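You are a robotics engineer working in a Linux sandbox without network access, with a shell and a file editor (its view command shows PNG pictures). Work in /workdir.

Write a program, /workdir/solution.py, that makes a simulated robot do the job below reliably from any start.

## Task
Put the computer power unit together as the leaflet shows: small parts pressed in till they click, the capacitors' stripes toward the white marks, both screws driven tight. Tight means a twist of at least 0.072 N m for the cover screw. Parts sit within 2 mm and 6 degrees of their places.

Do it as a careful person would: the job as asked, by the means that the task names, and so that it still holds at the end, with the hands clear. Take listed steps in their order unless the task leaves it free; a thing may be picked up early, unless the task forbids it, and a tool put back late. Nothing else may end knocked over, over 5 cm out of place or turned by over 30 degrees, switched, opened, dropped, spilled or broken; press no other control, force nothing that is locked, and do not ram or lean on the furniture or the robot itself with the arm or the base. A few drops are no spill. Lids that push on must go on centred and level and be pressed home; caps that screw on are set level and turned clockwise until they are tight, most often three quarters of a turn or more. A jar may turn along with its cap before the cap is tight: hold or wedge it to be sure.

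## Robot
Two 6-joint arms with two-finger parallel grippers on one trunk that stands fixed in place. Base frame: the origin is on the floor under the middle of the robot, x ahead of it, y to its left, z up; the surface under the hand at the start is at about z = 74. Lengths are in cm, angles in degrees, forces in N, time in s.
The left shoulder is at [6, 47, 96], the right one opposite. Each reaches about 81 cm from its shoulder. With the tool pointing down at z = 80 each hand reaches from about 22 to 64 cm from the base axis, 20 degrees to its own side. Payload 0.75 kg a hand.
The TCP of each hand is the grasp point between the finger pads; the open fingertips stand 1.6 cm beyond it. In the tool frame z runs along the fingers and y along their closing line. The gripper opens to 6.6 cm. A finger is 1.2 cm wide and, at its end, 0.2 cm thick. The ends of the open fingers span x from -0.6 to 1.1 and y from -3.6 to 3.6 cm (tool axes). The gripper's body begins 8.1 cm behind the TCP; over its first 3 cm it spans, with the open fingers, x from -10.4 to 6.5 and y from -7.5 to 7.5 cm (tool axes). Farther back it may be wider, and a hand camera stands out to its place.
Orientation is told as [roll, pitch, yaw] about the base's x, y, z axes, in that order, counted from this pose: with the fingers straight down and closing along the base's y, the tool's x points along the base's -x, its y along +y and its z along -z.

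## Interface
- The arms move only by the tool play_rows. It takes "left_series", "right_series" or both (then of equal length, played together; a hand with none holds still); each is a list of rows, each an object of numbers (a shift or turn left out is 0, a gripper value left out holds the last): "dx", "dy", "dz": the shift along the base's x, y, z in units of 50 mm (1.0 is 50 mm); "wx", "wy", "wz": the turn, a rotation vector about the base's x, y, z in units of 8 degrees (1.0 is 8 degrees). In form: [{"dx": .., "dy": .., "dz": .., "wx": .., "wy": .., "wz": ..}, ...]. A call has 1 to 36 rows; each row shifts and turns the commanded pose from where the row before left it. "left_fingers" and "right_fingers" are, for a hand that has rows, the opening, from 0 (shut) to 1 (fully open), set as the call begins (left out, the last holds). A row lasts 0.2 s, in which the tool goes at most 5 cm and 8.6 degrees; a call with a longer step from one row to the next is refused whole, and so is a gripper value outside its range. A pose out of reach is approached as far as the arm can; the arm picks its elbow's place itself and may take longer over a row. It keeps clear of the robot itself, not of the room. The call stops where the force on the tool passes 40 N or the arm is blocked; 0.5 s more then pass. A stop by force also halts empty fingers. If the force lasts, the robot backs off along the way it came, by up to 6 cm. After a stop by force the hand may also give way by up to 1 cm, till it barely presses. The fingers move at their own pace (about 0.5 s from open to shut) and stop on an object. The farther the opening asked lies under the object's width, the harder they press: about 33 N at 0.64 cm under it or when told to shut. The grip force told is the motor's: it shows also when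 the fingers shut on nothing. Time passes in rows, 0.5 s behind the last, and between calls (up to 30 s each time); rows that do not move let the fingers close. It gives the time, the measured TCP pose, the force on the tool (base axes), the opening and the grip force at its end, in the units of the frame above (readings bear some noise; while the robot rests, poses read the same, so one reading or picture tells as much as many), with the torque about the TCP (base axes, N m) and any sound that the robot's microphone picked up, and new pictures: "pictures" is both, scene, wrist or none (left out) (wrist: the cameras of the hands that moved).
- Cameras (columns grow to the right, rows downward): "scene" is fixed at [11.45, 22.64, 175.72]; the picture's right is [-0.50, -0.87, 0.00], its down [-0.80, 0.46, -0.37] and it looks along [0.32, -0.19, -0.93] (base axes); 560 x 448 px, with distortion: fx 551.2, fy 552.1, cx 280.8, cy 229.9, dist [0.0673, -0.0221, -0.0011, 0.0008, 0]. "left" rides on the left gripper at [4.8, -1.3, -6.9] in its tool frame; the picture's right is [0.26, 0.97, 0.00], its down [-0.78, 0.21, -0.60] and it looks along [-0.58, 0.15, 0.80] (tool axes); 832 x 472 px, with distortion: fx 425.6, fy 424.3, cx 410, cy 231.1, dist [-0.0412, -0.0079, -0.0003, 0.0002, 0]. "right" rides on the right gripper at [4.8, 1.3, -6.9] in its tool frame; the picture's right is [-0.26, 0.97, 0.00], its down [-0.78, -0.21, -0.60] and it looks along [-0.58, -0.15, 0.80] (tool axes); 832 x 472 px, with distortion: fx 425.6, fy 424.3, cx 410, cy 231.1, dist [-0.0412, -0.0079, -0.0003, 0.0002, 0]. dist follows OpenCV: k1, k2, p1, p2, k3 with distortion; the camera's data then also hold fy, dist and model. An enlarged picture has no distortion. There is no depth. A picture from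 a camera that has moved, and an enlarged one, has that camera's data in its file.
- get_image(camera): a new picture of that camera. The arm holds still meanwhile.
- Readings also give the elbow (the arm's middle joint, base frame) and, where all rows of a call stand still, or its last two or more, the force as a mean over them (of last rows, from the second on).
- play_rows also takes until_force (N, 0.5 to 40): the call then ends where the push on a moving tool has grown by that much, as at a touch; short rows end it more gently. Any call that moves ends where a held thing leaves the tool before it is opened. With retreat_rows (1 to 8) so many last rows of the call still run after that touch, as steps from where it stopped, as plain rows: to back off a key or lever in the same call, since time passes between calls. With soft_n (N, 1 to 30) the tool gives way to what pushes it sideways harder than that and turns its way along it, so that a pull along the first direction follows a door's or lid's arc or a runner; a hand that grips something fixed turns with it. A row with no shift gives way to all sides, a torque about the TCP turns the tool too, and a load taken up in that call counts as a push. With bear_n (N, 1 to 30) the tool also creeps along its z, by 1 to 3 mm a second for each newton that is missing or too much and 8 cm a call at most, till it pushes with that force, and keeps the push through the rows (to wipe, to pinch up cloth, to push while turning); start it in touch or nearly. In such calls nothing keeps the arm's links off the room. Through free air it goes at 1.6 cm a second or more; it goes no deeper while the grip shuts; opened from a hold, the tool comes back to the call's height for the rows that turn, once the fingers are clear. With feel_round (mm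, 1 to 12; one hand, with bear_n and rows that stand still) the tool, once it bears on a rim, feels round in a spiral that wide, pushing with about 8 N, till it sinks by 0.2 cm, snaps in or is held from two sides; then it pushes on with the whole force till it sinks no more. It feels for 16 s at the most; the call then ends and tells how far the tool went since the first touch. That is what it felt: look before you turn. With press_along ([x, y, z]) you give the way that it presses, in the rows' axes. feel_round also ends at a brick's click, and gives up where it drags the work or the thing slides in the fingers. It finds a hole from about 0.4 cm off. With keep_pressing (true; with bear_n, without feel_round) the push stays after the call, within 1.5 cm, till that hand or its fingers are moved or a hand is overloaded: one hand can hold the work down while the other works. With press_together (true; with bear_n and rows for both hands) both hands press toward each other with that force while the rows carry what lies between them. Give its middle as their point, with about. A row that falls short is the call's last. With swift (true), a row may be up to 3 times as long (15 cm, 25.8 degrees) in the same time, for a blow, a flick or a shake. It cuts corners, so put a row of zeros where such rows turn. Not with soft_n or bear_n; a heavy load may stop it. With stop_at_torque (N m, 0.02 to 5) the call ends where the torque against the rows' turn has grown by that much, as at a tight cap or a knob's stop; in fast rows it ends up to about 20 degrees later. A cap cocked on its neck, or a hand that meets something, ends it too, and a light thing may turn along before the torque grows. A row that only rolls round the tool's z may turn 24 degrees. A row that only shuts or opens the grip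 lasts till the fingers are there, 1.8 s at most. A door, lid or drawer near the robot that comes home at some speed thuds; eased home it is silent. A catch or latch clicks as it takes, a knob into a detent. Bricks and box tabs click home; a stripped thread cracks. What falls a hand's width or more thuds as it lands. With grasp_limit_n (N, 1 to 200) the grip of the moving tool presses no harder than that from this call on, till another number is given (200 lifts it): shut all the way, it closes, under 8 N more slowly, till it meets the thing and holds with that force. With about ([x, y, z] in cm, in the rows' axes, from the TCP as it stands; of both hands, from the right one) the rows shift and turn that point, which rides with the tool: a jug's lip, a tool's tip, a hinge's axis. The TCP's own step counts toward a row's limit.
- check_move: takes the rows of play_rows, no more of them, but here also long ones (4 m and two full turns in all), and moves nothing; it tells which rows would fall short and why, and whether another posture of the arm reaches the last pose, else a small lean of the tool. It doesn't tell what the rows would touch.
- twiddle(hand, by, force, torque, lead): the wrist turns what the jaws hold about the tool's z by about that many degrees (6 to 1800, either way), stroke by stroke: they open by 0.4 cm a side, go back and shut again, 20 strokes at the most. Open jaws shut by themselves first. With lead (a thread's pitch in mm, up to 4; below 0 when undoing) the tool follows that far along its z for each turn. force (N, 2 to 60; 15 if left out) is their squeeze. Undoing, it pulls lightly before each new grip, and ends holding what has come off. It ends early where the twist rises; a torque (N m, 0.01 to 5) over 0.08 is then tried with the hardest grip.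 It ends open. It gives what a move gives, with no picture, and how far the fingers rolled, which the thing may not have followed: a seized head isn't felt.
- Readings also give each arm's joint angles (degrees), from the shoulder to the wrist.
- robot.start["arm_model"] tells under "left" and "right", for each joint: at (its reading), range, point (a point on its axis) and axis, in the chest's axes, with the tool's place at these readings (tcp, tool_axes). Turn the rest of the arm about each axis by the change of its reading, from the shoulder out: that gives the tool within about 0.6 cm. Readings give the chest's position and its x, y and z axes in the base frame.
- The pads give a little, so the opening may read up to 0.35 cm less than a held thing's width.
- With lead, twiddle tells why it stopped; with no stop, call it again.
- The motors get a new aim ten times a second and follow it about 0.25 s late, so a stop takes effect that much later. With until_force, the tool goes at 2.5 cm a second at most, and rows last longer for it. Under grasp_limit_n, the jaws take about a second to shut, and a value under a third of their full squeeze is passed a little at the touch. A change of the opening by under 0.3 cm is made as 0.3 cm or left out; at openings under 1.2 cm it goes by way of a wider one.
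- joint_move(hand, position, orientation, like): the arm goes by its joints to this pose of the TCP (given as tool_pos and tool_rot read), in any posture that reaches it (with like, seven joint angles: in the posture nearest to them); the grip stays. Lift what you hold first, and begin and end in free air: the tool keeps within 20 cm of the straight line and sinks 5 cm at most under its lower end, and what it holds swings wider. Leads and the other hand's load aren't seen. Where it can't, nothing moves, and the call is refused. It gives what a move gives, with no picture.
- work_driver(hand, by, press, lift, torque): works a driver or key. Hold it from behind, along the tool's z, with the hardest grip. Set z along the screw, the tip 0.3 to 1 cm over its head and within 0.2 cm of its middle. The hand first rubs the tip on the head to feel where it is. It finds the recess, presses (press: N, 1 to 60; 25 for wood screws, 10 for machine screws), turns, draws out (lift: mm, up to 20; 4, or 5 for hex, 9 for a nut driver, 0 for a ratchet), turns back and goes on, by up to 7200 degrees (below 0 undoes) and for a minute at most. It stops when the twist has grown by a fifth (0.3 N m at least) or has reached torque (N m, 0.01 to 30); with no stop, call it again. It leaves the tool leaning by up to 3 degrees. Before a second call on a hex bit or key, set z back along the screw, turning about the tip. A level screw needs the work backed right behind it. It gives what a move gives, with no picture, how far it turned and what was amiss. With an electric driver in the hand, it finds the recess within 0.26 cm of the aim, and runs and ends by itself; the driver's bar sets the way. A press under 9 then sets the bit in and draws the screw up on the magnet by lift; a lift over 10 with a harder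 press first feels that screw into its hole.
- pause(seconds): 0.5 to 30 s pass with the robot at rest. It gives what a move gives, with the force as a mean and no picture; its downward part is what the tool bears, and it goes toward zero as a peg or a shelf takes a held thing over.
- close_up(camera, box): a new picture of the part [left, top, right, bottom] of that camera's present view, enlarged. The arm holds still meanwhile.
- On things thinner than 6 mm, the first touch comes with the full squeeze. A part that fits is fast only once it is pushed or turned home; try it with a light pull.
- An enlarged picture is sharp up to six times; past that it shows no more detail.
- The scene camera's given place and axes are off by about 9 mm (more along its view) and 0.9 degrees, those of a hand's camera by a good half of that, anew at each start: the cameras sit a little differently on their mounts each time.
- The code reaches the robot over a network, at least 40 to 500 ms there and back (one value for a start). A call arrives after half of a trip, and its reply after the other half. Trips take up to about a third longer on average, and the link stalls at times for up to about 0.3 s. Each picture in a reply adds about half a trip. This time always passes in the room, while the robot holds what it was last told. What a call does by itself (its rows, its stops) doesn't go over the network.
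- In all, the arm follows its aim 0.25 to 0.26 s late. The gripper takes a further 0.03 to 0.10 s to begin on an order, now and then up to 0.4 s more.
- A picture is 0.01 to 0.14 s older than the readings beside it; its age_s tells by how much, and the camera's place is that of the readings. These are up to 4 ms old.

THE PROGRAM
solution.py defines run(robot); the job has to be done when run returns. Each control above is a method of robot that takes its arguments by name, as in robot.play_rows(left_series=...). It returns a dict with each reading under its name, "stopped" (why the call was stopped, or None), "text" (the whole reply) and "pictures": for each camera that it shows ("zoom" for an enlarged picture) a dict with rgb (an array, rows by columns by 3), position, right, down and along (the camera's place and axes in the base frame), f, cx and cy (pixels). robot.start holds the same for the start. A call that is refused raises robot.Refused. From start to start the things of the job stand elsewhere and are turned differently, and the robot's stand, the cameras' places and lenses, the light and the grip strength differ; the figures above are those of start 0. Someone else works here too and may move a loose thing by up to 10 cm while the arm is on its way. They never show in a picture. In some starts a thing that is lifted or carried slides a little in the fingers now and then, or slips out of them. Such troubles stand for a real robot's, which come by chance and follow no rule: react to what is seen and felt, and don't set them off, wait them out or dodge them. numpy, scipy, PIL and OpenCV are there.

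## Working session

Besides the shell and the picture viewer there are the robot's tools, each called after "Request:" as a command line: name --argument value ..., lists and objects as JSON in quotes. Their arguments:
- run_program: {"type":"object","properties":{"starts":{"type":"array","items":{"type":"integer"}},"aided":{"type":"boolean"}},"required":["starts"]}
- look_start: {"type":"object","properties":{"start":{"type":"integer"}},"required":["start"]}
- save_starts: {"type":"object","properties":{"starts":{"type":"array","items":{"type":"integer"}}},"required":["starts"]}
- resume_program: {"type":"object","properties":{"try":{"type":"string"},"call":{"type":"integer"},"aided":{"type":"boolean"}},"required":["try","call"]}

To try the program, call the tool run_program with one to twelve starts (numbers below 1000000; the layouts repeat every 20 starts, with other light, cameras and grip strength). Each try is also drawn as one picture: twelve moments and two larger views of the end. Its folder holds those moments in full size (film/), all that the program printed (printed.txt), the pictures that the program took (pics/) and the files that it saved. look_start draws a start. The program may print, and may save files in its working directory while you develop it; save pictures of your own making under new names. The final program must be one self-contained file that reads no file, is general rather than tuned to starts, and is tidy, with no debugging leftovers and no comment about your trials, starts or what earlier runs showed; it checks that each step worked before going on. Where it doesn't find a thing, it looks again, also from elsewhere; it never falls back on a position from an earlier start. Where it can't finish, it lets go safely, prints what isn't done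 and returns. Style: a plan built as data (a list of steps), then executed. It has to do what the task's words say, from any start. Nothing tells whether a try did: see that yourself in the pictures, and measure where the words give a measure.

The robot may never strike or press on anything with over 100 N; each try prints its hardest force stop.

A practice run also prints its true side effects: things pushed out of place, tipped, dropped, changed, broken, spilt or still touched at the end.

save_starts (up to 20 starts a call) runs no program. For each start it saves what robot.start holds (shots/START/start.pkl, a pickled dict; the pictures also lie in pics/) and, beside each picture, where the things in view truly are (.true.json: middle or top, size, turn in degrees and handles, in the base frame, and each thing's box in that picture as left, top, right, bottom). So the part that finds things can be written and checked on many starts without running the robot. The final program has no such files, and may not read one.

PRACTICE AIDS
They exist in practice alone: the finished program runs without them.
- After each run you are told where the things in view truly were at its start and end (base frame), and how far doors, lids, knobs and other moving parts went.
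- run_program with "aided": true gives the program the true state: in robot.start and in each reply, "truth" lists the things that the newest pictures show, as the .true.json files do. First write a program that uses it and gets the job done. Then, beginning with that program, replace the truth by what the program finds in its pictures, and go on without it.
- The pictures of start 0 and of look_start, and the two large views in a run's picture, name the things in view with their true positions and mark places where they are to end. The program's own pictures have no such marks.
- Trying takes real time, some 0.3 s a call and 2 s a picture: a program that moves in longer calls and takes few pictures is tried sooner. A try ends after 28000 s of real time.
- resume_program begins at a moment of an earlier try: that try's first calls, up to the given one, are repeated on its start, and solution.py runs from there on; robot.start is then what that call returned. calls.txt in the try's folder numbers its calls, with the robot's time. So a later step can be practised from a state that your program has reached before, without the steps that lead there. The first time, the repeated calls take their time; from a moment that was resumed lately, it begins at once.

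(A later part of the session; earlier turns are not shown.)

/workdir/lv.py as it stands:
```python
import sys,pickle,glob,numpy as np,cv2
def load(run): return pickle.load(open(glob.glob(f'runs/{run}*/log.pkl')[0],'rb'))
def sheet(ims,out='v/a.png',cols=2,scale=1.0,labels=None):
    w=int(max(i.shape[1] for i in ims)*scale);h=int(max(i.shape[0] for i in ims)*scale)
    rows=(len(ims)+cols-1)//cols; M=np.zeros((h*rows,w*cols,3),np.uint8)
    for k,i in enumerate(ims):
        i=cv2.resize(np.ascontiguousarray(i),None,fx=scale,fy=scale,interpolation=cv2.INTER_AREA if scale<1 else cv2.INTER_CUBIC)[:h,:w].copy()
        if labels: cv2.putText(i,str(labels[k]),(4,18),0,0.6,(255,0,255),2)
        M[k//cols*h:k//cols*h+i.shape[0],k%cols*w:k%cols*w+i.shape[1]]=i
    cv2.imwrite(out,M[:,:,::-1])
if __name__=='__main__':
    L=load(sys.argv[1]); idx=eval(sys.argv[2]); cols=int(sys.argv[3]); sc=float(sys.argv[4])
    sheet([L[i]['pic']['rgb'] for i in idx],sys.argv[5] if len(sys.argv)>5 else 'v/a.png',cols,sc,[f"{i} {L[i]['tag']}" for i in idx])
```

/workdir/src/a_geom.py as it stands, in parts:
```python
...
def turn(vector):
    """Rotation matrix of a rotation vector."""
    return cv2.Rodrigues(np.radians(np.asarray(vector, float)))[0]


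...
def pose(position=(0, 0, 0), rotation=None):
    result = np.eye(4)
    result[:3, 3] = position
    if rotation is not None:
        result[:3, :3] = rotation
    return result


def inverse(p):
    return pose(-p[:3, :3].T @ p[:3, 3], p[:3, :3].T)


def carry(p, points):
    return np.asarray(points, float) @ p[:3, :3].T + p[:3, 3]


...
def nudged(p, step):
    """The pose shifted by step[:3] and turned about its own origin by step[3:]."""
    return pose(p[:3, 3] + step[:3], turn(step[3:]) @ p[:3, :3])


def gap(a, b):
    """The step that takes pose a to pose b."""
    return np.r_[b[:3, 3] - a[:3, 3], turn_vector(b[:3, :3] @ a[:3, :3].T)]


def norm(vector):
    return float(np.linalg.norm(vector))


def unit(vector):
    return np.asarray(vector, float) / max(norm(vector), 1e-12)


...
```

View /workdir/v/a.png

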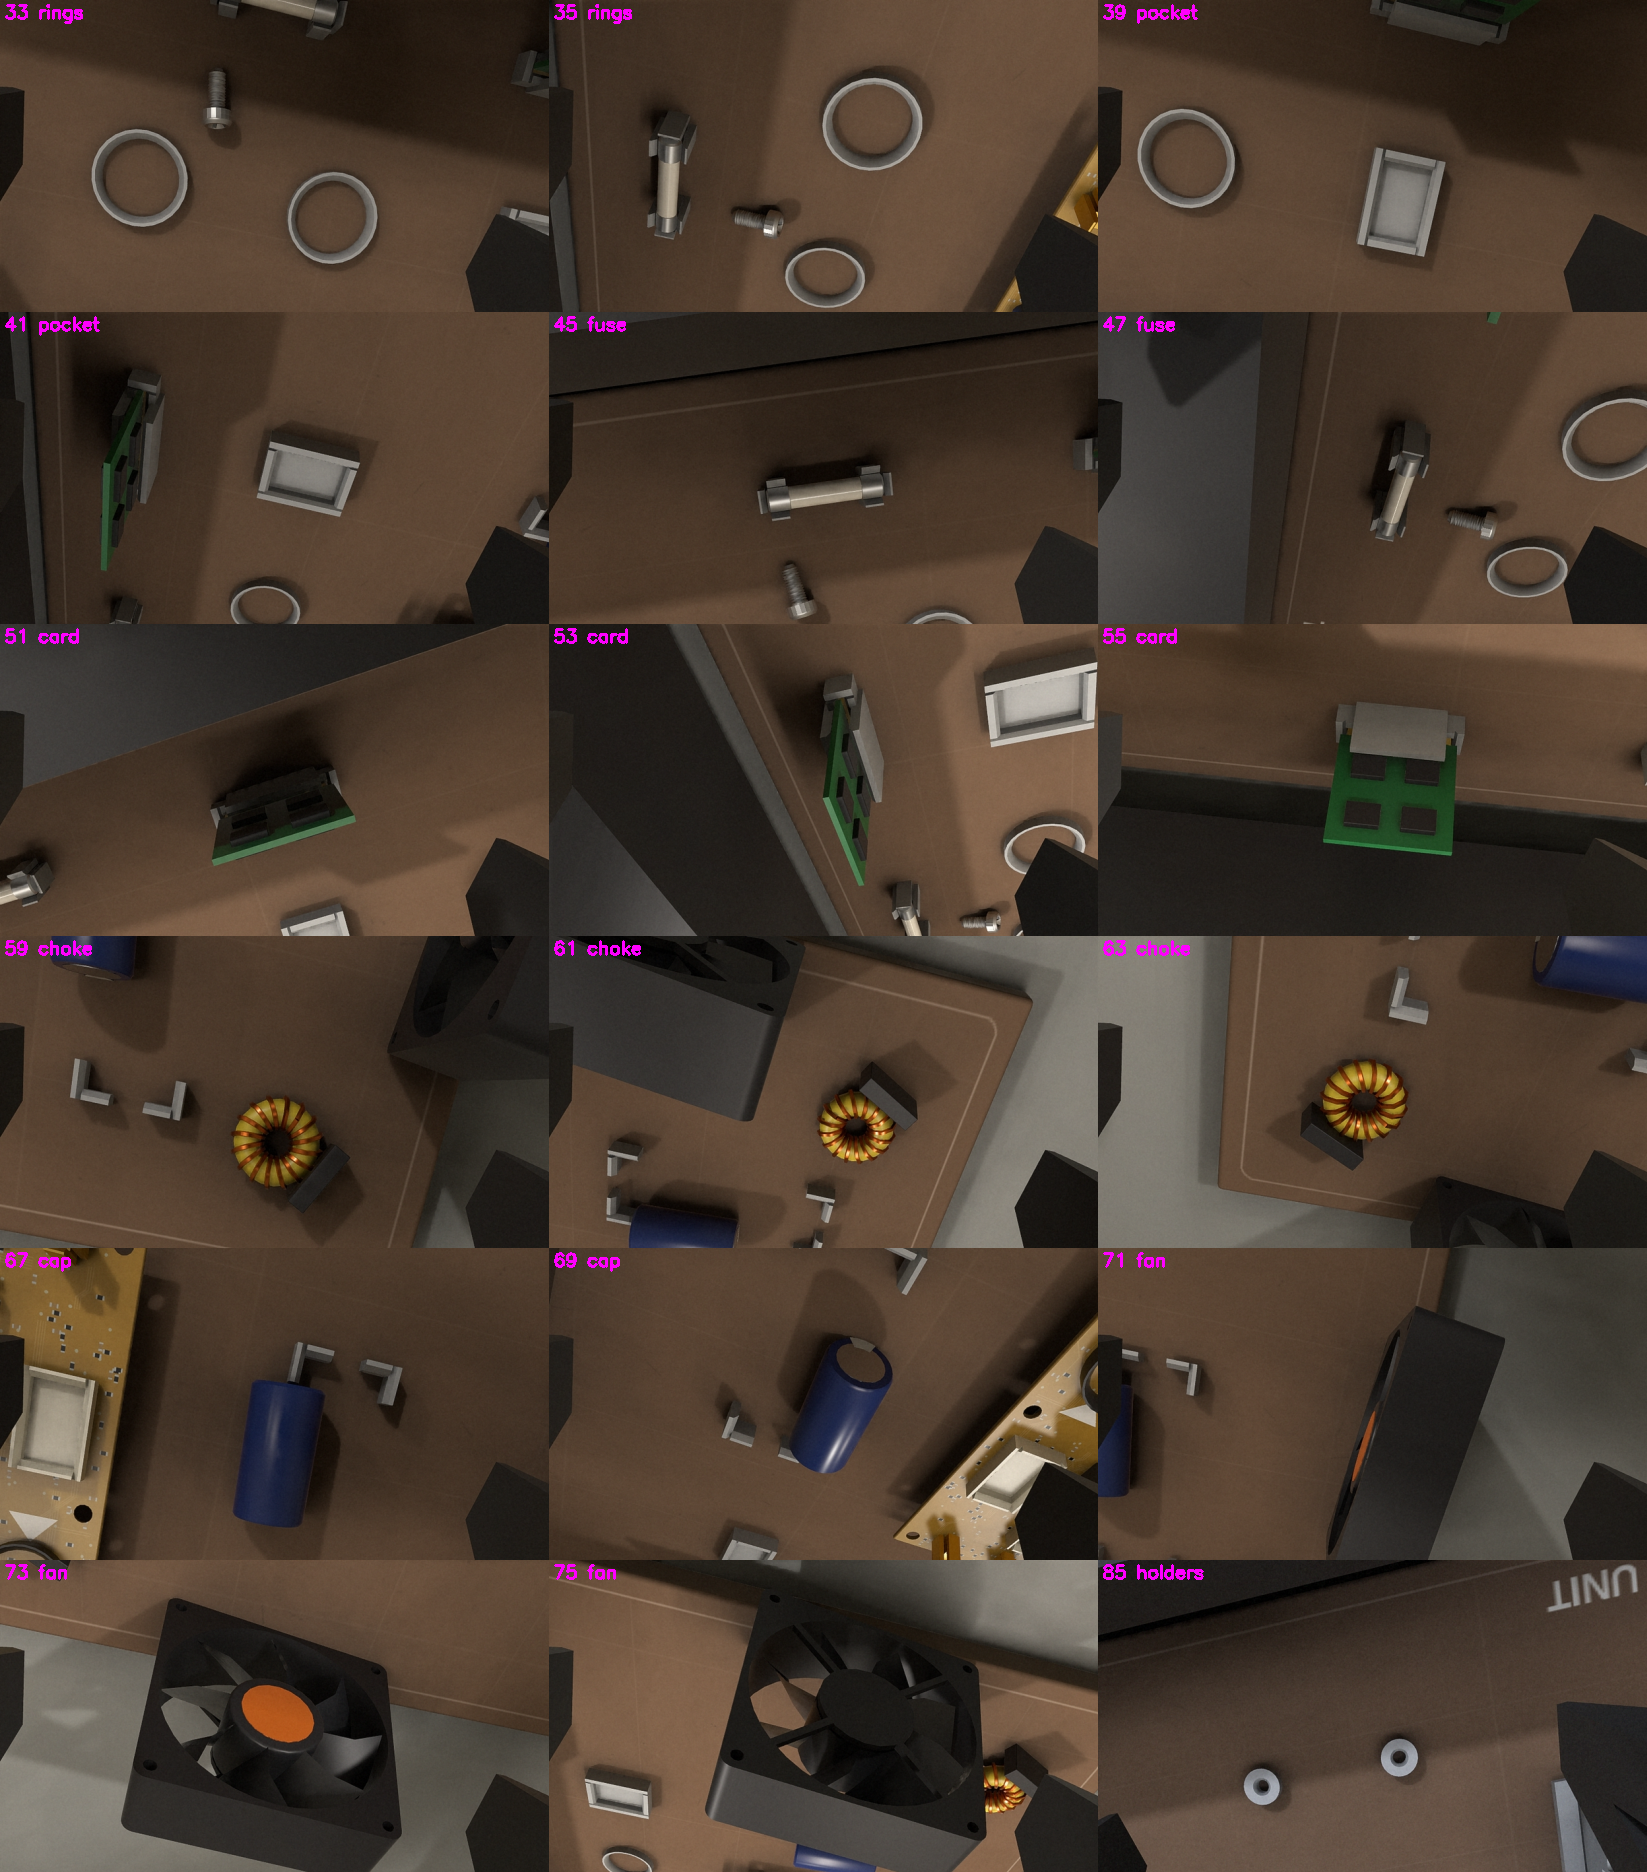

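View /workdir/v/b.png

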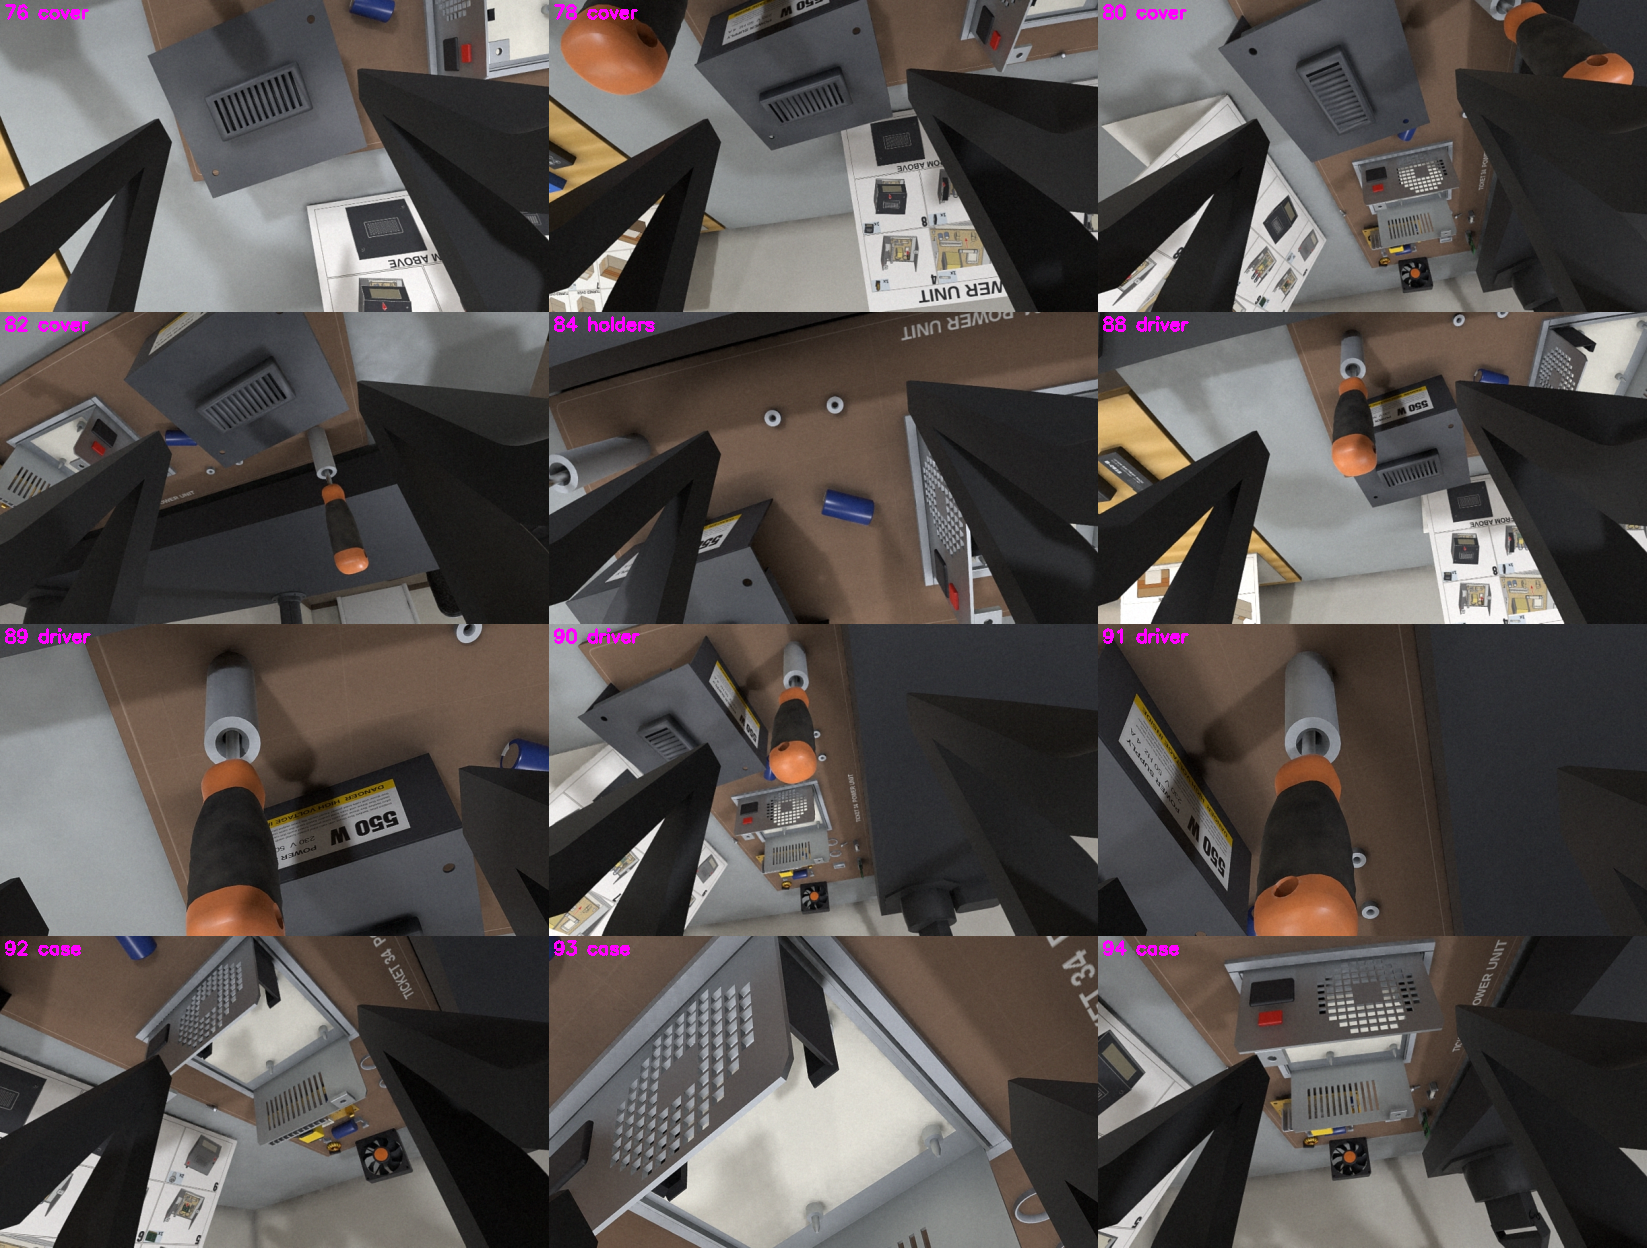

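```bash
cd /workdir
cat > src/b_mesh.py <<'E'
from scipy.spatial import ConvexHull

# ---------------------------------------------------------------- shapes
# A solid is (vertices, triangles, paint). A paint is a colour and whether it
# looks alike in every light, which bare metal does not.

PAINTS = {
    'brown': (105, 72, 54, True), 'grey': (160, 160, 160, True), 'black': (30, 30, 31, True),
    'slate': (62, 62, 66, True), 'ochre': (160, 115, 45, True), 'yellow': (205, 170, 30, True),
    'ivory': (205, 200, 182, True), 'white': (215, 215, 215, True), 'blue': (28, 38, 95, True),
    'green': (40, 95, 50, True), 'orange': (215, 105, 45, True), 'red': (170, 35, 30, True),
    'copper': (175, 115, 35, True), 'line': (140, 110, 90, True), 'table': (140, 140, 138, False),
    'steel': (150, 150, 150, False), 'brass': (170, 125, 40, False), 'hole': (60, 55, 50, False),
}


def hull(points, paint):
    points = np.asarray(points, float)
    shell = ConvexHull(points)
    faces = shell.simplices.copy()
    a, b, c = (points[faces[:, k]] for k in range(3))
    inward = np.einsum('ij,ij->i', np.cross(b - a, c - a), shell.equations[:, :3]) < 0
    faces[inward] = faces[inward, ::-1]
    return [(points, faces, paint)]


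def corners(xs, ys, zs):
    return np.array([(x, y, z) for x in xs for y in ys for z in zs], float)


def box(xs, ys, zs, paint):
    return hull(corners(xs, ys, zs), paint)


def rounded_box(xs, ys, zs, radius, paint):
    spans = np.array([xs, ys, zs], float)
    core = corners(*(spans + [radius, -radius]))
    fan = np.array([X, Y, Z, unit(X + Y), unit(X + Z), unit(Y + Z), unit(X + Y + Z)])
    return hull(np.vstack([c + radius * fan * s for c, s in zip(core, corners(*[(-1, 1)] * 3))]), paint)


def lathe(profile, paint, at=(0, 0, 0), sides=24):
    """A turned shape; its (radius, z) profile runs outward along the bottom, then up."""
    angles = np.arange(sides) * 2 * np.pi / sides
    points = np.array([(r * np.cos(a), r * np.sin(a), z) for r, z in profile for a in angles])
    faces = []
    for level in range(len(profile) - 1):
        for k in range(sides):
            a, b = level * sides + k, level * sides + (k + 1) % sides
            if profile[level][0] > 0:
                faces.append((a, b, b + sides))
            if profile[level + 1][0] > 0:
                faces.append((a, b + sides, a + sides))
    return [(points + at, np.array(faces), paint)]


def post(x, y, radius, zs, paint, sides=24):
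    return lathe([(0, zs[0]), (radius, zs[0]), (radius, zs[1]), (0, zs[1])], paint, (x, y, 0), sides)


def patch(points, paint):
    """A flat convex mark, seen from the side on which its points run anticlockwise."""
    return [(np.asarray(points, float), np.array([(0, k, k + 1) for k in range(1, len(points) - 1)]), paint)]


def dot(x, y, z, radius, paint):
    angles = np.arange(20) * np.pi / 10
    return patch(np.c_[x + radius * np.cos(angles), y + radius * np.sin(angles), np.full(20, z)], paint)


def placed(solids, position=(0, 0, 0), rotation=(0, 0, 0)):
    where = pose(position, turn(rotation))
    return [(carry(where, points), faces, paint) for points, faces, paint in solids]


def twice(solids):
    """The solids, and a copy turned half round the z axis."""
    return solids + placed(solids, rotation=180 * Z)


class Mesh:
    """Solids joined into arrays, with the two faces that meet at each edge."""

    def __init__(self, solids):
        starts = np.cumsum([0] + [len(s[0]) for s in solids])
        self.points = np.vstack([s[0] for s in solids])
        self.faces = np.vstack([s[1] + start for s, start in zip(solids, starts)])
        self.paint = np.concatenate([[list(PAINTS).index(s[2])] * len(s[1]) for s in solids])
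        a, b, c = (self.points[self.faces[:, k]] for k in range(3))
        normals = np.cross(b - a, c - a)
        self.normals = normals / np.maximum(np.linalg.norm(normals, axis=1, keepdims=True), 1e-12)
        pairs = np.sort(np.vstack([self.faces[:, [0, 1]], self.faces[:, [1, 2]], self.faces[:, [2, 0]]]), axis=1)
        owners = np.tile(np.arange(len(self.faces)), 3)
        edges, first, counts = np.unique(pairs, axis=0, return_index=True, return_counts=True)
        last = len(pairs) - 1 - np.unique(pairs[::-1], axis=0, return_index=True)[1]
        sides = np.c_[owners[first], owners[last]]
        flatness = np.einsum('ij,ij->i', self.normals[sides[:, 0]], self.normals[sides[:, 1]])
        keep = (counts == 1) | (flatness < 0.9999)
        self.edges, self.sides = edges[keep], sides[keep]
        self.sharp = ((counts == 1) | (flatness < 0.66))[keep]
        self.middle = (self.points.min(0) + self.points.max(0)) / 2
        self.radius = float(np.linalg.norm(self.points - self.middle, axis=1).max())
E
cat > dev/pnp0.py <<'E'
# rough camera poses from hand-picked points + orthophotos
exec(open('src/a_geom.py').read())
from lv import *
from scipy.optimize import least_squares
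L=load('006'); W=np.array([32.5,10.5,75.2])
def campose(p): return pose(p['position']-W,Rotation.from_matrix(np.c_[p['right'],p['down'],p['along']]).as_matrix())
def proj(p,C,P):
    c=carry(inverse(C),P); return np.c_[p['f']*c[:,0]/c[:,2]+p['cx'],p.get('fy',p['f'])*c[:,1]/c[:,2]+p['cy']]
o={1:(0,0),3:(832,0),5:(0,474),7:(832,474),9:(0,948),11:(832,948),13:(0,1422),15:(832,1422)}
obs={
'c_nl':{1:(700,39),3:(1574,13),5:(726,534),7:(1042,482),11:(1034,1304),13:(607,1839)},
'c_fl':{7:(1637,628),13:(128,1755),5:(508,878)},
'c_nr':{7:(977,934),9:(194,1262),13:(785,1498),15:(945,1587)},
'c_fr':{3:(1025,455),9:(640,1364),11:(1656,1017)},
'h_nl':{1:(667,62),3:(1528,42),5:(678,555),7:(1066,519),9:(225,972),11:(1058,1296)},
'h_ml':{1:(576,415),3:(1384,378),5:(539,792),7:(1428,607),9:(615,1075),11:(1153,1036),13:(309,1770),15:(1475,1692)},
'h_nr':{7:(1006,914),13:(744,1521),15:(983,1596)},
'h_fr':{9:(631,1350),11:(1610,1031)},
'tri_l_tip':{1:(503,452),3:(1310,404),7:(1460,693),9:(638,1142),13:(272,1719),15:(1440,1753),11:(1233,1019)},
'tri_l_a':{1:(542,424),3:(1351,384),7:(1436,646),9:(618,1108),11:(1191,1038),13:(299,1746),15:(1453,1717)},
'tri_l_b':{1:(482,414),3:(1291,373),7:(1417,715),9:(592,1159),11:(1256,1063),13:(305,1698),15:(1396,1743)},
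'tri_r_tip':{1:(352,424),7:(1415,853),9:(577,1252),11:(1390,1091),13:(290,1581)},
'ringl_top':{7:(1531,702),9:(706,1172),13:(207,1711),15:(1462,1801)},
'ringr_top':{7:(1483,867),9:(634,1276),11:(1434,1030)},
'sc1':{5:(338,537),7:(1026,826),9:(220,1233),11:(1271,1390),15:(1060,1581)},
'sc2':{5:(275,537),7:(1033,876),9:(232,1261),11:(1309,1395),15:(1031,1616)},
'hs_nl':{3:(1031,96),5:(196,692),13:(735,1650),9:(220,1392),15:(983,1736)},
'hs_nr':{3:(958,81),5:(133,682),13:(759,1603),15:(946,1756)},
'hs_fl':{11:(1598,1188),13:(177,1533)},
'hs_fr':{11:(1643,1210),13:(177,1471)},
'pk_nl':{1:(623,242),3:(1447,238),5:(593,707),7:(1245,567),9:(412,1056),11:(1101,1199),15:(1397,1567)},
'pk_fr':{1:(502,357),3:(1310,338),5:(467,771),7:(1356,699),9:(529,1163),11:(1230,1129),15:(1374,1714)},
'pk_fl':{1:(591,374),3:(1394,356),5:(547,789),7:(1384,598),9:(560,1091),11:(1142,1098),15:(1454,1672)},
'sl_nl':{1:(505,119),3:(1324,122),7:(1125,702),5:(476,617)},
'sl_fl':{1:(498,159),3:(1314,162),7:(1165,709),5:(467,651),15:(1243,1598)},
'sl_fr':{1:(307,122),3:(1103,112),7:(1132,891),5:(269,609),15:(1097,1683),9:(317,1269)},
'tr_nl':{1:(479,229),3:(1265,319),5:(416,828),9:(365,1362),11:(1245,1337),15:(1257,1748)},
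'tr_nr':{1:(351,204),3:(1134,297),5:(296,812),11:(1336,1366),15:(1163,1798)},
'tr_fr':{1:(324,372),3:(1113,427),5:(286,877),11:(1402,1279),15:(1238,1886)},
'tr_fl':{1:(445,394),3:(1230,445),5:(384,891),9:(492,1388),11:(1302,1239),15:(1331,1837)},
'core_l_n':{1:(496,258),3:(1281,345),9:(400,1310),11:(1232,1315),15:(1289,1748)},
'core_l_f':{1:(470,378),3:(1249,434),9:(503,1332),11:(1278,1240),15:(1338,1813)},
}
known={'c_nl':(-6.2,4.65,0),'c_fl':(6.2,4.65,0),'c_nr':(-6.2,-4.65,0),'c_fr':(6.2,-4.65,0)}
O=np.array([6,17.1,1.36]); ids=list(o); free=[k for k in obs if k not in known]
def unpack(x):
    C={i:nudged(campose(L[i]['pic']),x[6*k:6*k+6]) for k,i in enumerate(ids)}
    P=dict(known); P.update({n:x[48+3*k:51+3*k] for k,n in enumerate(free)}); return C,P
def res(x):
    C,P=unpack(x); r=[x[:48]*0.1]
    for n,v in obs.items():
        for i,uv in v.items(): r.append(proj(L[i]['pic'],C[i],[O+P[n]])[0]-(np.array(uv)-o[i]))
    return np.concatenate(r)
s=least_squares(res,np.zeros(48+3*len(free))); s=least_squares(res,s.x,loss='soft_l1',f_scale=1.5)
C,P=unpack(s.x); print('rms',np.sqrt(np.mean(s.fun**2)))
for n in free: print(n,np.round(P[n],2))
for k,i in enumerate(ids): print(i,np.round(s.x[6*k:6*k+6],2),L[i]['read']['left_joint angles'])
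pickle.dump(C,open('dev/C0.pkl','wb'))
E
python3 -c "exec(open('dev/pnp0.py').read())"
```

```text
rms 4.130555330588179
h_nl [-5.62  4.09  0.04]
h_ml [1.81 4.07 0.03]
h_nr [-5.65 -4.04 -0.08]
h_fr [ 5.68 -4.18 -0.02]
tri_l_tip [2.88 2.67 0.07]
tri_l_a [2.15 3.37 0.04]
tri_l_b [2.16 1.96 0.  ]
tri_r_tip [ 2.87 -0.86  0.05]
ringl_top [4.35 2.67 0.28]
ringr_top [ 4.36 -0.9   0.3 ]
sc1 [-5.33 -1.88  1.11]
sc2 [-5.04 -2.88  1.08]
hs_nl [-4.6  -3.69  4.22]
hs_nr [-4.6  -4.63  4.27]
hs_fl [ 4.54 -3.74  4.27]
hs_fr [ 4.55 -4.71  4.32]
pk_nl [-2.03  3.91  0.59]
pk_fr [0.81 1.98 0.56]
pk_fl [0.79 3.92 0.65]
sl_nl [-3.82  0.92  0.67]
sl_fl [-3.05  0.94  0.78]
sl_fr [-3.01 -2.87  0.67]
tr_nl [-1.63  0.34  4.03]
tr_nr [-1.58 -1.84  3.99]
tr_fr [ 1.21 -1.81  3.97]
tr_fl [1.18 0.36 3.97]
core_l_n [-1.19  0.77  3.9 ]
core_l_f [0.91 0.74 3.88]
1 [ 0.75  0.24 -0.6  -0.02  0.66 -2.46] [27.9, 23.5, 0.0, 92.2, 9.1, 82.0, 25.1]
3 [ 1.29  0.33 -0.07  1.69  1.62 -1.87] [41.0, 2.9, 0.0, 124.6, -8.7, 45.7, 46.5]
5 [ 1.31  0.54  0.32  2.73  0.98 -1.08] [59.8, -3.4, 0.0, 141.6, -47.9, 35.8, 97.8]
7 [ 0.73 -0.98 -0.61  1.2   1.76 -1.93] [40.2, 17.0, 0.0, 102.5, -14.4, 75.0, -44.3]
9 [ 0.47 -0.94 -0.19 -1.44 -0.92 -1.63] [2.7, 5.5, 0.0, 126.1, 31.9, 53.9, -107.6]
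11 [-0.97 -0.53  0.26 -1.1  -0.46 -1.82] [20.6, 24.6, 0.0, 88.6, 4.9, 77.8, -150.4]
13 [-0.35  0.9  -0.33  0.6   1.69 -2.16] [41.0, 24.4, 0.0, 89.8, -8.9, 74.3, 133.9]
15 [ 1.31 -1.64  0.25  4.14  1.26 -1.42] [28.7, -5.4, 0.0, 130.4, 5.3, 46.3, -19.6]
```

```bash
cd /workdir; cat > src/d_vision.py <<'E'
from collections import namedtuple

# ---------------------------------------------------------------- seeing
# Things are found by drawing their meshes as a camera should see them and moving
# them until the drawn edges lie on the edges in the picture.

# A mesh that rides on the pose named frame; a blind one only hides what is behind it.
Body = namedtuple('Body', 'mesh frame offset blind', defaults=(np.eye(4), False))
# A belief that frame lies at mean, relative to parent; spread is the covariance in the parent's axes.
Belief = namedtuple('Belief', 'frame parent mean spread')

OPPONENT = np.array([[0.3, 0.3, 0.3], [1.0, 0.0, -1.0], [0.58, -1.16, 0.58]], np.float32)
PAINT_RGB = np.array([paint[:3] for paint in PAINTS.values()], np.float32)
PAINT_SURE = np.array([paint[3] for paint in PAINTS.values()])


def tones(rgb):
    """Brightness and two hues on a log scale, where casts and shadows are mere offsets."""
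    return np.log(np.asarray(rgb, np.float32) + 14.0) @ OPPONENT.T


def look_up(image, pixels):
    flat = np.asarray(pixels, np.float32).reshape(-1, 2)
    padded = np.zeros((-(-len(flat) // 4096) * 4096 or 4096, 2), np.float32)
    padded[:len(flat)] = flat
    values = cv2.remap(image, padded.reshape(-1, 4096, 2), None, cv2.INTER_LINEAR, borderMode=cv2.BORDER_REPLICATE)
    return values.reshape(len(padded), -1)[:len(flat)].reshape(pixels.shape[:-1] + image.shape[2:])


def spread_of(*deviations):
    return np.diag(np.square(np.asarray(deviations, float)))


def both(rotation):
    return np.kron(np.eye(2), rotation[:3, :3])


def lever(arm):
    """Takes a step about one point to the same step about a point arm away."""
    result = np.eye(6)
    result[:3, 3:] = np.radians(np.cross(np.eye(3), arm).T)
    return result


class View:
    """A picture without distortion, from a camera that rides at mount on the pose named frame."""

    def __init__(self, picture, frame, mount):
        self.frame, self.mount = frame, mount
        self.f, self.centre = float(picture['f']), np.array([picture['cx'], picture['cy']], float)
        self.rgb = np.ascontiguousarray(picture['rgb'])
        self.height, self.width = self.rgb.shape[:2]
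        if 'dist' in picture:
            lens = np.array([[self.f, 0, self.centre[0]], [0, picture['fy'], self.centre[1]], [0, 0, 1]])
            ideal = np.array([[self.f, 0, self.centre[0]], [0, self.f, self.centre[1]], [0, 0, 1]])
            maps = cv2.initUndistortRectifyMap(lens, np.asarray(picture['dist'], float), None, ideal,
                                               (self.width, self.height), cv2.CV_32FC1)
            self.rgb = cv2.remap(self.rgb, *maps, cv2.INTER_CUBIC, borderMode=cv2.BORDER_REPLICATE)
        self.tones = tones(cv2.GaussianBlur(self.rgb.astype(np.float32), (0, 0), 0.7))

    def camera(self, poses):
        return poses[self.frame] @ self.mount

    def pixels(self, local):
        return self.f * local[..., :2] / np.maximum(local[..., 2:], 0.05) + self.centre

    def project(self, poses, points):
        return self.pixels(carry(inverse(self.camera(poses)), points))

    def on_level(self, poses, pixels, height):
        """Where the rays through these pixels meet a level plane."""
        camera = self.camera(poses)
        pixels = np.asarray(pixels, float)
        rays = np.concatenate([(pixels - self.centre) / self.f, np.ones(pixels.shape[:-1] + (1,))], -1) @ camera[:3, :3].T
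        return camera[:3, 3] + rays * ((height - camera[2, 3]) / np.minimum(rays[..., 2:], -1e-3))

    def holds(self, pixels, margin=0):
        return ((pixels >= margin) & (pixels <= (self.width - 1 - margin, self.height - 1 - margin))).all(-1)


def ranges(starts, counts):
    """The runs start, start + 1, ... joined, and the run that each number belongs to."""
    run = np.repeat(np.arange(len(counts)), counts)
    return np.arange(len(run)) + np.repeat(starts - np.cumsum(counts) + counts, counts), run


def rasterize(view, triangles):
    """Index (-1 for none) and depth of the nearest triangle at each pixel."""
    width, height = view.width, view.height
    seen = view.pixels(triangles)
    ahead = triangles[..., 2].min(1) > 0.05
    low, high = seen.min(1), seen.max(1)
    top = np.where(ahead, np.clip(np.ceil(low[:, 1]), 0, height), 0).astype(int)
    bottom = np.where(ahead, np.clip(np.floor(high[:, 1]) + 1, 0, height), height).astype(int)
    borders = np.cross(np.roll(triangles, -1, 1), np.roll(triangles, -2, 1))
    volume = np.einsum('ij,ij->i', triangles[:, 0], borders[:, 0])
    shown = (volume < -1e-9) & (triangles[..., 2].max(1) > 0.05) & ~(ahead & ((high[:, 0] < 0) | (low[:, 0] > width)))
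    borders /= np.where(shown, volume, 1.0)[:, None, None]
    rows, face = ranges(top, np.where(shown, bottom - top, 0))
    slope = borders[face, :, 0] / view.f
    level = (borders[face, :, 1] * ((rows - view.centre[1]) / view.f)[:, None] + borders[face, :, 2]
             - slope * view.centre[0])
    slope = np.where(np.abs(slope) < 1e-12, 1e-12, slope)
    crossing = -level / slope
    left = np.clip(np.ceil(np.where(slope > 0, crossing, -1e9).max(1) - 1e-6), 0, width).astype(int)
    right = np.clip(np.floor(np.where(slope < 0, crossing, 1e9).min(1) + 1e-6) + 1, 0, width).astype(int)
    columns, span = ranges(left, np.maximum(right - left, 0))
    nearness = slope.sum(1)[span] * columns + level.sum(1)[span]
    keys = np.zeros(width * height, np.int64)
    np.maximum.at(keys, (rows * width)[span] + columns, ((nearness * 1e9).astype(np.int64) << 20) + face[span] + 1)
    keys = keys.reshape(height, width)
    return (keys & 0xFFFFF) - 1, 1e9 / np.maximum(keys >> 20, 1e5)


class Drawing:
    """What a view should show, with points sampled along the edges that are in plain sight."""

    def __init__(self, view, bodies, poses, spacing=5.0):
        self.view, self.bodies = view, bodies
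        to_camera = inverse(view.camera(poses))
        places = [poses[body.frame] @ body.offset for body in bodies]
        points = [carry(to_camera @ place, body.mesh.points) for body, place in zip(bodies, places)]
        triangles = [p[body.mesh.faces] for body, p in zip(bodies, points)]
        face, self.depth = rasterize(view, np.vstack(triangles))
        upward = np.concatenate([body.mesh.normals @ place[2, :3] for body, place in zip(bodies, places)] + [[1.0]])
        paint = np.concatenate([body.mesh.paint for body in bodies] + [[list(PAINTS).index('table')]])
        owner = np.repeat(np.r_[np.arange(len(bodies)), -1], [len(t) for t in triangles] + [1])
        self.face_rgb = PAINT_RGB[paint] * (0.62 + 0.38 * np.clip(upward, -0.3, 1.0))[:, None]
        self.face, self.owner = face, owner[face]
        blind = np.array([body.blind for body in bodies] + [False])
        self.hidden = cv2.dilate(blind[self.owner].astype(np.uint8), np.ones((7, 7), np.uint8)) > 0

        found = [self.sample(k, points[k], triangles[k], spacing) for k, body in enumerate(bodies) if not body.blind]
        body, edge, part, local, direction = (np.concatenate(column) for column in zip(*found))
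        at = view.pixels(local)
        along = view.pixels(local + 0.01 * direction) - at
        normal = along[:, ::-1] * (1, -1) / np.maximum(np.linalg.norm(along, axis=1, keepdims=True), 1e-9)
        beside = np.rint(at[:, None] + normal[:, None] * np.array([-2.6, -1.1, 1.1, 2.6])[:, None]).astype(int)
        column, row = beside[..., 0], beside[..., 1]
        faces = face[row, column]
        shade = tones(self.face_rgb)[faces]
        contrast = (shade[:, 2] + shade[:, 3] - shade[:, 0] - shade[:, 1]) / 2
        strength = np.linalg.norm(contrast, axis=1)
        paints = paint[faces]
        depths = self.depth[row[:, 1:3], column[:, 1:3]]
        stepped = np.abs(depths[:, 0] - depths[:, 1]) > 0.4
        keep = ((depths.max(1) > local[:, 2] * (1 - 2.5 / view.f) - 0.04)
                & (owner[faces[:, 1:3]] == body[:, None]).any(1) & ~self.hidden[row, column].any(1)
                & (paints[:, 0] == paints[:, 1]) & (paints[:, 2] == paints[:, 3])
                & ((strength > 0.08) | stepped))
        unlike = paints[:, 1] != paints[:, 2]
        sure = PAINT_SURE[paints[:, 1:3]].all(1)
        self.trust = np.where(unlike, np.where(sure, 1.0, 0.7), 0.35)[keep]
        self.signed = (sure & (strength > np.where(unlike, 0.15, 0.25)))[keep]
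        self.contrast = (np.where(strength[:, None] > 0.08, contrast, X) / np.maximum(strength, 0.08)[:, None])[keep]
        self.contrast /= np.linalg.norm(self.contrast, axis=1, keepdims=True)
        self.body, self.edge, self.part, self.normal = body[keep], edge[keep], part[keep], normal[keep]
        self.frames = np.array([b.frame for b in bodies])[self.body]
        self.anchored = local[keep]
        for frame in set(self.frames):
            mine = self.frames == frame
            self.anchored[mine] = carry(inverse(to_camera @ poses[frame]), self.anchored[mine])
        self.targets = self.scores = self.fit = None

    def sample(self, index, points, triangles, spacing):
        mesh, view = self.bodies[index].mesh, self.view
        facing = np.einsum('ij,ij->i', np.cross(triangles[:, 1], triangles[:, 2]), triangles[:, 0]) < 0
        sides = facing[mesh.sides]
        edges = np.flatnonzero(np.where(mesh.sharp, sides.any(1), sides[:, 0] != sides[:, 1]))
        a, b = points[mesh.edges[edges, 0]], points[mesh.edges[edges, 1]]
        length = np.linalg.norm(view.pixels(a) - view.pixels(b), axis=1) / spacing
        counts = np.minimum(np.floor(length + (edges * 0.618) % 1), 600).astype(int)
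        step, run = ranges(np.zeros(len(edges), int), counts)
        part = (step + 0.5) / counts[run]
        local = a[run] + part[:, None] * (b - a)[run]
        keep = (local[:, 2] > 1.0) & view.holds(view.pixels(local), 5)
        direction = (b - a) / np.maximum(np.linalg.norm(b - a, axis=1, keepdims=True), 1e-9)
        return np.full(keep.sum(), index), edges[run][keep], part[keep], local[keep], direction[run][keep]

    def image(self):
        return self.face_rgb[self.face]

    def locate(self, poses):
        """The edge points in the world, in the camera's axes and in the picture."""
        world = np.empty_like(self.anchored)
        for frame in set(self.frames):
            mine = self.frames == frame
            world[mine] = carry(poses[frame], self.anchored[mine])
        local = carry(inverse(self.view.camera(poses)), world)
        return world, local, self.view.pixels(local)

    def motion(self, poses, frame, world, local):
        """How each point moves in the picture for a step of the frame's pose."""
        share = (self.frames == frame).astype(float) - (self.view.frame == frame)
        axes = self.view.camera(poses)[:3, :3].T
        pull = (axes[:2] - (local[:, :2] / local[:, 2:])[:, :, None] * axes[2])
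        pull *= (share * self.view.f / local[:, 2])[:, None, None]
        return np.concatenate([pull, np.radians(np.cross((world - poses[frame][:3, 3])[:, None], pull))], 2)

    def match(self, poses, reach):
        """Note the likeliest edges in the picture within reach pixels across each point."""
        at = self.locate(poses)[2]
        steps = np.arange(-int(reach) - 2, int(reach) + 3)
        line = at[:, None] + self.normal[:, None] * steps[:, None]
        along = 1.6 * self.normal[:, None, ::-1] * (1, -1)
        profile = look_up(self.view.tones, np.stack([line - along, line, line + along])).mean(0)
        change = profile[:, 2:] - profile[:, :-2]
        size = np.linalg.norm(change, axis=2)
        agreed = np.einsum('ijk,ik->ij', change, self.contrast)
        response = np.where(self.signed[:, None], agreed - 0.3 * np.sqrt(np.maximum(size**2 - agreed**2, 0)), size)
        before, here, after = response[:, :-2], response[:, 1:-1], response[:, 2:]
        peaks = np.where((here >= before) & (here > after), here - np.where(self.signed, 0.015, 0.03)[:, None], 0)
        best = np.argsort(-peaks, axis=1)[:, :4]
        before, here, after, peaks = (np.take_along_axis(v, best, 1) for v in (before, here, after, peaks))
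        offset = steps[2:-2][best] + np.clip((after - before) / np.maximum(2 * (2 * here - before - after), 1e-6), -0.5, 0.5)
        self.targets = np.einsum('ij,ij->i', at, self.normal)[:, None] + offset
        peaks = np.maximum(peaks, 0) * self.view.holds(at, 2)[:, None]
        self.scores = peaks / (peaks + 0.08)

    def pull(self, poses, names, blur):
        """Normal equations of this view for the free poses, with matches weighed at blur pixels."""
        world, local, at = self.locate(poses)
        misses = self.targets - np.einsum('ij,ij->i', at, self.normal)[:, None]
        width = np.hypot(blur, 0.015 * self.view.f / local[:, 2])
        shares = self.scores**2 * np.exp(-0.5 * (misses / width[:, None])**2)
        total = shares.sum(1)
        self.fit = total / (total + 0.06)
        self.miss = (shares * misses).sum(1) / np.maximum(total, 1e-12)
        weight = self.trust * self.fit
        crowd = np.bincount(self.body, weight, len(self.bodies))[self.body]
        self.weight = weight / (1.0 + crowd / 60.0) / width**2
        rows = np.hstack([np.einsum('ij,ijk->ik', self.normal, self.motion(poses, name, world, local)) for name in names])
        return rows.T @ (rows * self.weight[:, None]), rows.T @ (self.weight * self.miss)


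def belief_pull(belief, poses, names):
    """The miss of a belief and its change with each free pose, in the parent's axes."""
    parent, child = poses[belief.parent], poses[belief.frame]
    axes = both(parent).T
    rows = np.zeros((6, 6 * len(names)))
    for k, name in enumerate(names):
        if name == belief.frame:
            rows[:, 6 * k:6 * k + 6] = axes
        elif name == belief.parent:
            rows[:, 6 * k:6 * k + 6] = -axes @ lever(child[:3, 3] - parent[:3, 3])
    return axes @ gap(child, parent @ belief.mean), rows


class Fit:
    """Poses that best explain some views, given beliefs about the free ones."""

    def __init__(self, views, bodies, poses, beliefs):
        self.views, self.bodies, self.poses, self.beliefs = views, bodies, dict(poses), beliefs
        self.names = list(dict.fromkeys(belief.frame for belief in beliefs))
        self.drawings, self.spread = [], None

    def draw(self):
        self.drawings = [Drawing(view, self.bodies, self.poses) for view in self.views]
        return self

    def equations(self, blur=None):
        matrix, vector = np.zeros((6 * len(self.names),) * 2), np.zeros(6 * len(self.names))
        for belief in self.beliefs:
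            miss, rows = belief_pull(belief, self.poses, self.names)
            weighed = rows.T @ np.linalg.inv(belief.spread)
            matrix, vector = matrix + weighed @ rows, vector + weighed @ miss
        for drawing in self.drawings if blur else ():
            more = drawing.pull(self.poses, self.names, blur)
            matrix, vector = matrix + more[0], vector + more[1]
        return matrix, vector

    def move(self, step):
        for name, part in zip(self.names, step.reshape(-1, 6)):
            self.poses[name] = nudged(self.poses[name], part)

    def settle(self, reach, finest=0.8):
        for drawing in self.drawings:
            drawing.match(self.poses, reach)
        for blur in np.geomspace(max(reach / 2.5, finest), max(finest, reach / 10), 8):
            matrix, vector = self.equations(blur)
            self.move(np.linalg.solve(matrix, vector))
        self.spread = np.linalg.inv(matrix)
        return self

    def refine(self, *reaches):
        for reach in reaches:
            self.draw().settle(reach)
        return self

    def search(self, frame, spread, scales=(6.0, 3.0), tries=1500):
        """Move one pose to the best of many drawn at random, comparing blurred pictures."""
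        random = np.random.default_rng(0)
        for scale in scales:
            probes = [self.probe(drawing, frame, scale) for drawing in self.draw().drawings]
            probes = [probe for probe in probes if len(probe[1])]
            if not probes:
                break
            weights = np.linalg.inv(spread)
            steps = random.multivariate_normal(np.zeros(6), spread, tries)
            steps[0] = 0
            for shrink in (0.3, 0.15, 0.07, 0.0):
                score = sum(self.likeness(steps, *probe) for probe in probes) / len(probes)
                score -= 0.002 * np.einsum('ij,jk,ik->i', steps, weights, steps)
                best = steps[np.argsort(-score)[:20]]
                steps = np.vstack([best, np.repeat(best, tries // 40, 0)])
                steps[20:] += shrink * random.multivariate_normal(np.zeros(6), spread, len(steps) - 20)
            self.poses[frame] = nudged(self.poses[frame], best[0])
            spread = spread * 0.16
        return self

    def probe(self, drawing, frame, scale):
        def slopes(image):
            soft = cv2.GaussianBlur(cv2.resize(image, None, fx=0.5, fy=0.5, interpolation=cv2.INTER_AREA), (0, 0), scale / 2)
            slope = np.dstack([cv2.Sobel(soft, cv2.CV_32F, 1, 0), cv2.Sobel(soft, cv2.CV_32F, 0, 1)]) * scale / 8
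            return slope / (np.linalg.norm(slope, axis=2, keepdims=True) + 0.06)

        world, local, at = drawing.locate(self.poses)
        motion = drawing.motion(self.poses, frame, world, local)
        moving = np.flatnonzero(np.abs(motion).sum((1, 2)) > 0)
        moving = moving[::max(1, len(moving) // 400)]
        expected = slopes(tones(drawing.image()))[tuple((at[moving, ::-1] / 2).astype(int).T)]
        seen = np.pad(slopes(drawing.view.tones), ((1, 1), (1, 1), (0, 0)))
        return seen, at[moving], motion[moving], expected * drawing.trust[moving, None]

    @staticmethod
    def likeness(steps, seen, at, motion, expected):
        moved = (at.ravel() + steps @ motion.reshape(-1, 6).T).reshape(len(steps), -1, 2) / 2 + 1.25
        column = np.clip(moved[..., 0], 0, seen.shape[1] - 1).astype(int)
        row = np.clip(moved[..., 1], 0, seen.shape[0] - 1).astype(int)
        return np.einsum('ijk,jk->i', seen[row, column], expected) / max(np.square(expected).sum(), 1e-6)

    def support(self, frame=None, outside=()):
        """Which share of the edges of a frame's bodies (or of all) was found, and how many there are."""
        found = count = 0.0
        for drawing in self.drawings:
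            mine = drawing.frames == frame if frame else ~np.isin(drawing.frames, outside)
            found += (drawing.trust * drawing.fit)[mine].sum()
            count += drawing.trust[mine].sum()
        return found / max(count, 1.0), count

    def belief(self, frame, parent='world'):
        """What is now known of a frame, relative to a parent."""
        mean = inverse(self.poses[parent]) @ self.poses[frame]
        rows = belief_pull(Belief(frame, parent, mean, None), self.poses, self.names)[1]
        return Belief(frame, parent, mean, rows @ self.spread @ rows.T)
E
cat > dev/ortho.py <<'E'
def ortho(view,poses,origin,xr,yr,z,res=60,grid=1.0):
    """picture: up = +x, left = +y ; coordinates relative to origin"""
    xs=np.arange(xr[1],xr[0],-1/res); ys=np.arange(yr[1],yr[0],-1/res)
    P=np.stack(np.broadcast_arrays(xs[:,None],ys[None,:],z),-1)+origin
    uv=view.project(poses,P).astype(np.float32)
    im=cv2.remap(view.rgb,uv,None,cv2.INTER_CUBIC)
    im=(255*(im/255.)**0.75).astype(np.uint8)
    ov=im.copy()
    for x in np.arange(np.ceil(xr[0]/grid)*grid,xr[1],grid):
        r=int(round((xr[1]-x)*res)); cv2.line(ov,(0,r),(im.shape[1],r),(0,255,255),1); cv2.putText(im,'%g'%x,(2,r-2),0,0.4,(255,0,255),1);cv2.putText(ov,'%g'%x,(2,r-2),0,0.4,(255,0,255),1)
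    for y in np.arange(np.ceil(yr[0]/grid)*grid,yr[1],grid):
        c=int(round((yr[1]-y)*res)); cv2.line(ov,(c,0),(c,im.shape[0]),(0,255,255),1); cv2.putText(im,'%g'%y,(c+2,12),0,0.4,(255,0,255),1);cv2.putText(ov,'%g'%y,(c+2,12),0,0.4,(255,0,255),1)
    return cv2.addWeighted(im,0.75,ov,0.25,0)
def overlay(dr,poses,up=1,wire=False):
    im=(255*(dr.view.rgb/255.)**0.8).astype(np.uint8)
    if up!=1: im=cv2.resize(im,None,fx=up,fy=up,interpolation=cv2.INTER_CUBIC)
    at=dr.locate(poses)[2]
    for k,p in enumerate(at):
        good=dr.fit is not None and dr.fit[k]>0.5
        cv2.circle(im,tuple(int(round(v*16)) for v in ((p+0.5)*up-0.5)),14,(0,255,0) if good else (255,0,255),-1,cv2.LINE_AA,4)
    return im
E
cat > dev/env.py <<'E'
import sys,glob,pickle,time
for _f in sorted(glob.glob('/workdir/src/*.py')): exec(compile(open(_f).read(),_f,'exec'))
exec(open('/workdir/dev/ortho.py').read())
sys.path.insert(0,'/workdir')
from lv import load,sheet
np.set_printoptions(precision=2,suppress=True,linewidth=200)
def campose(p,W): return pose(p['position']-np.array(W),Rotation.from_matrix(np.c_[p['right'],p['down'],p['along']]).as_matrix())
E
cat > /tmp/t.py <<'E'
exec(open('dev/env.py').read())
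import json
from PIL import Image
from scipy.optimize import least_squares
W=(32.5,10.5,75.2)
def pic(n):
    p=json.load(open(f'runs/004_start1/pics/{n:03d}_zoom.json')); p['rgb']=np.array(Image.open(f'runs/004_start1/pics/{n:03d}_zoom.png').convert('RGB')); p['position']=np.array(p['position']); return p
V={n:View(pic(n),'cam',np.eye(4)) for n in range(11,17)}
C0=campose(pic(12),W)
obs=[(13,(1224-1120,392),(-0.2,21.75,1.36)),(13,(1497-1120,398),(-0.2,12.45,1.36)),(13,(1249-1120,54),(12.2,21.75,1.36)),(13,(1513-1120,58),(12.2,12.45,1.36)),
(15,(933-560,765-445),(-11.5,17,1.1)),(15,(625-560,742-445),(-11.5,28.3,4.9)),(15,(738-560,745-445),(-11.5,24.7,4.9)),(16,(1512-1120,781-445),(-9,-32,6.0))][:7]
def res(x):
    return np.r_[np.concatenate([V[n].project({'cam':nudged(C0,x)},np.array(P))-uv for n,uv,P in obs]),x*1.0]
s=least_squares(res,np.zeros(6)); print(s.x,s.fun)
P={'cam':nudged(C0,s.x)}; pickle.dump(P['cam'],open('dev/scenecam1.pkl','wb'))
a=ortho(V[14],P,np.zeros(3),(-8,11),(-10,10),0.3,40); b=ortho(V[14],P,np.zeros(3),(-8,11),(-10,10),8.2,40)
c=ortho(V[12],P,np.zeros(3),(-14,13),(10,36),0.4,30); d=ortho(V[16],P,np.zeros(3),(-14,10),(-38,-10),0.5,28)
sheet([a,b,c,d])
E
python3 /tmp/t.py
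```

```text
[ 0.32  3.71  1.69 -1.27  0.57 -0.17] [  2.39   1.09   1.57   1.12  -1.12  -1.29  -1.15   1.05   4.4   -2.11   6.07   0.43 -12.42  -0.64   0.32   3.71   1.69  -1.27   0.57  -0.17]
```

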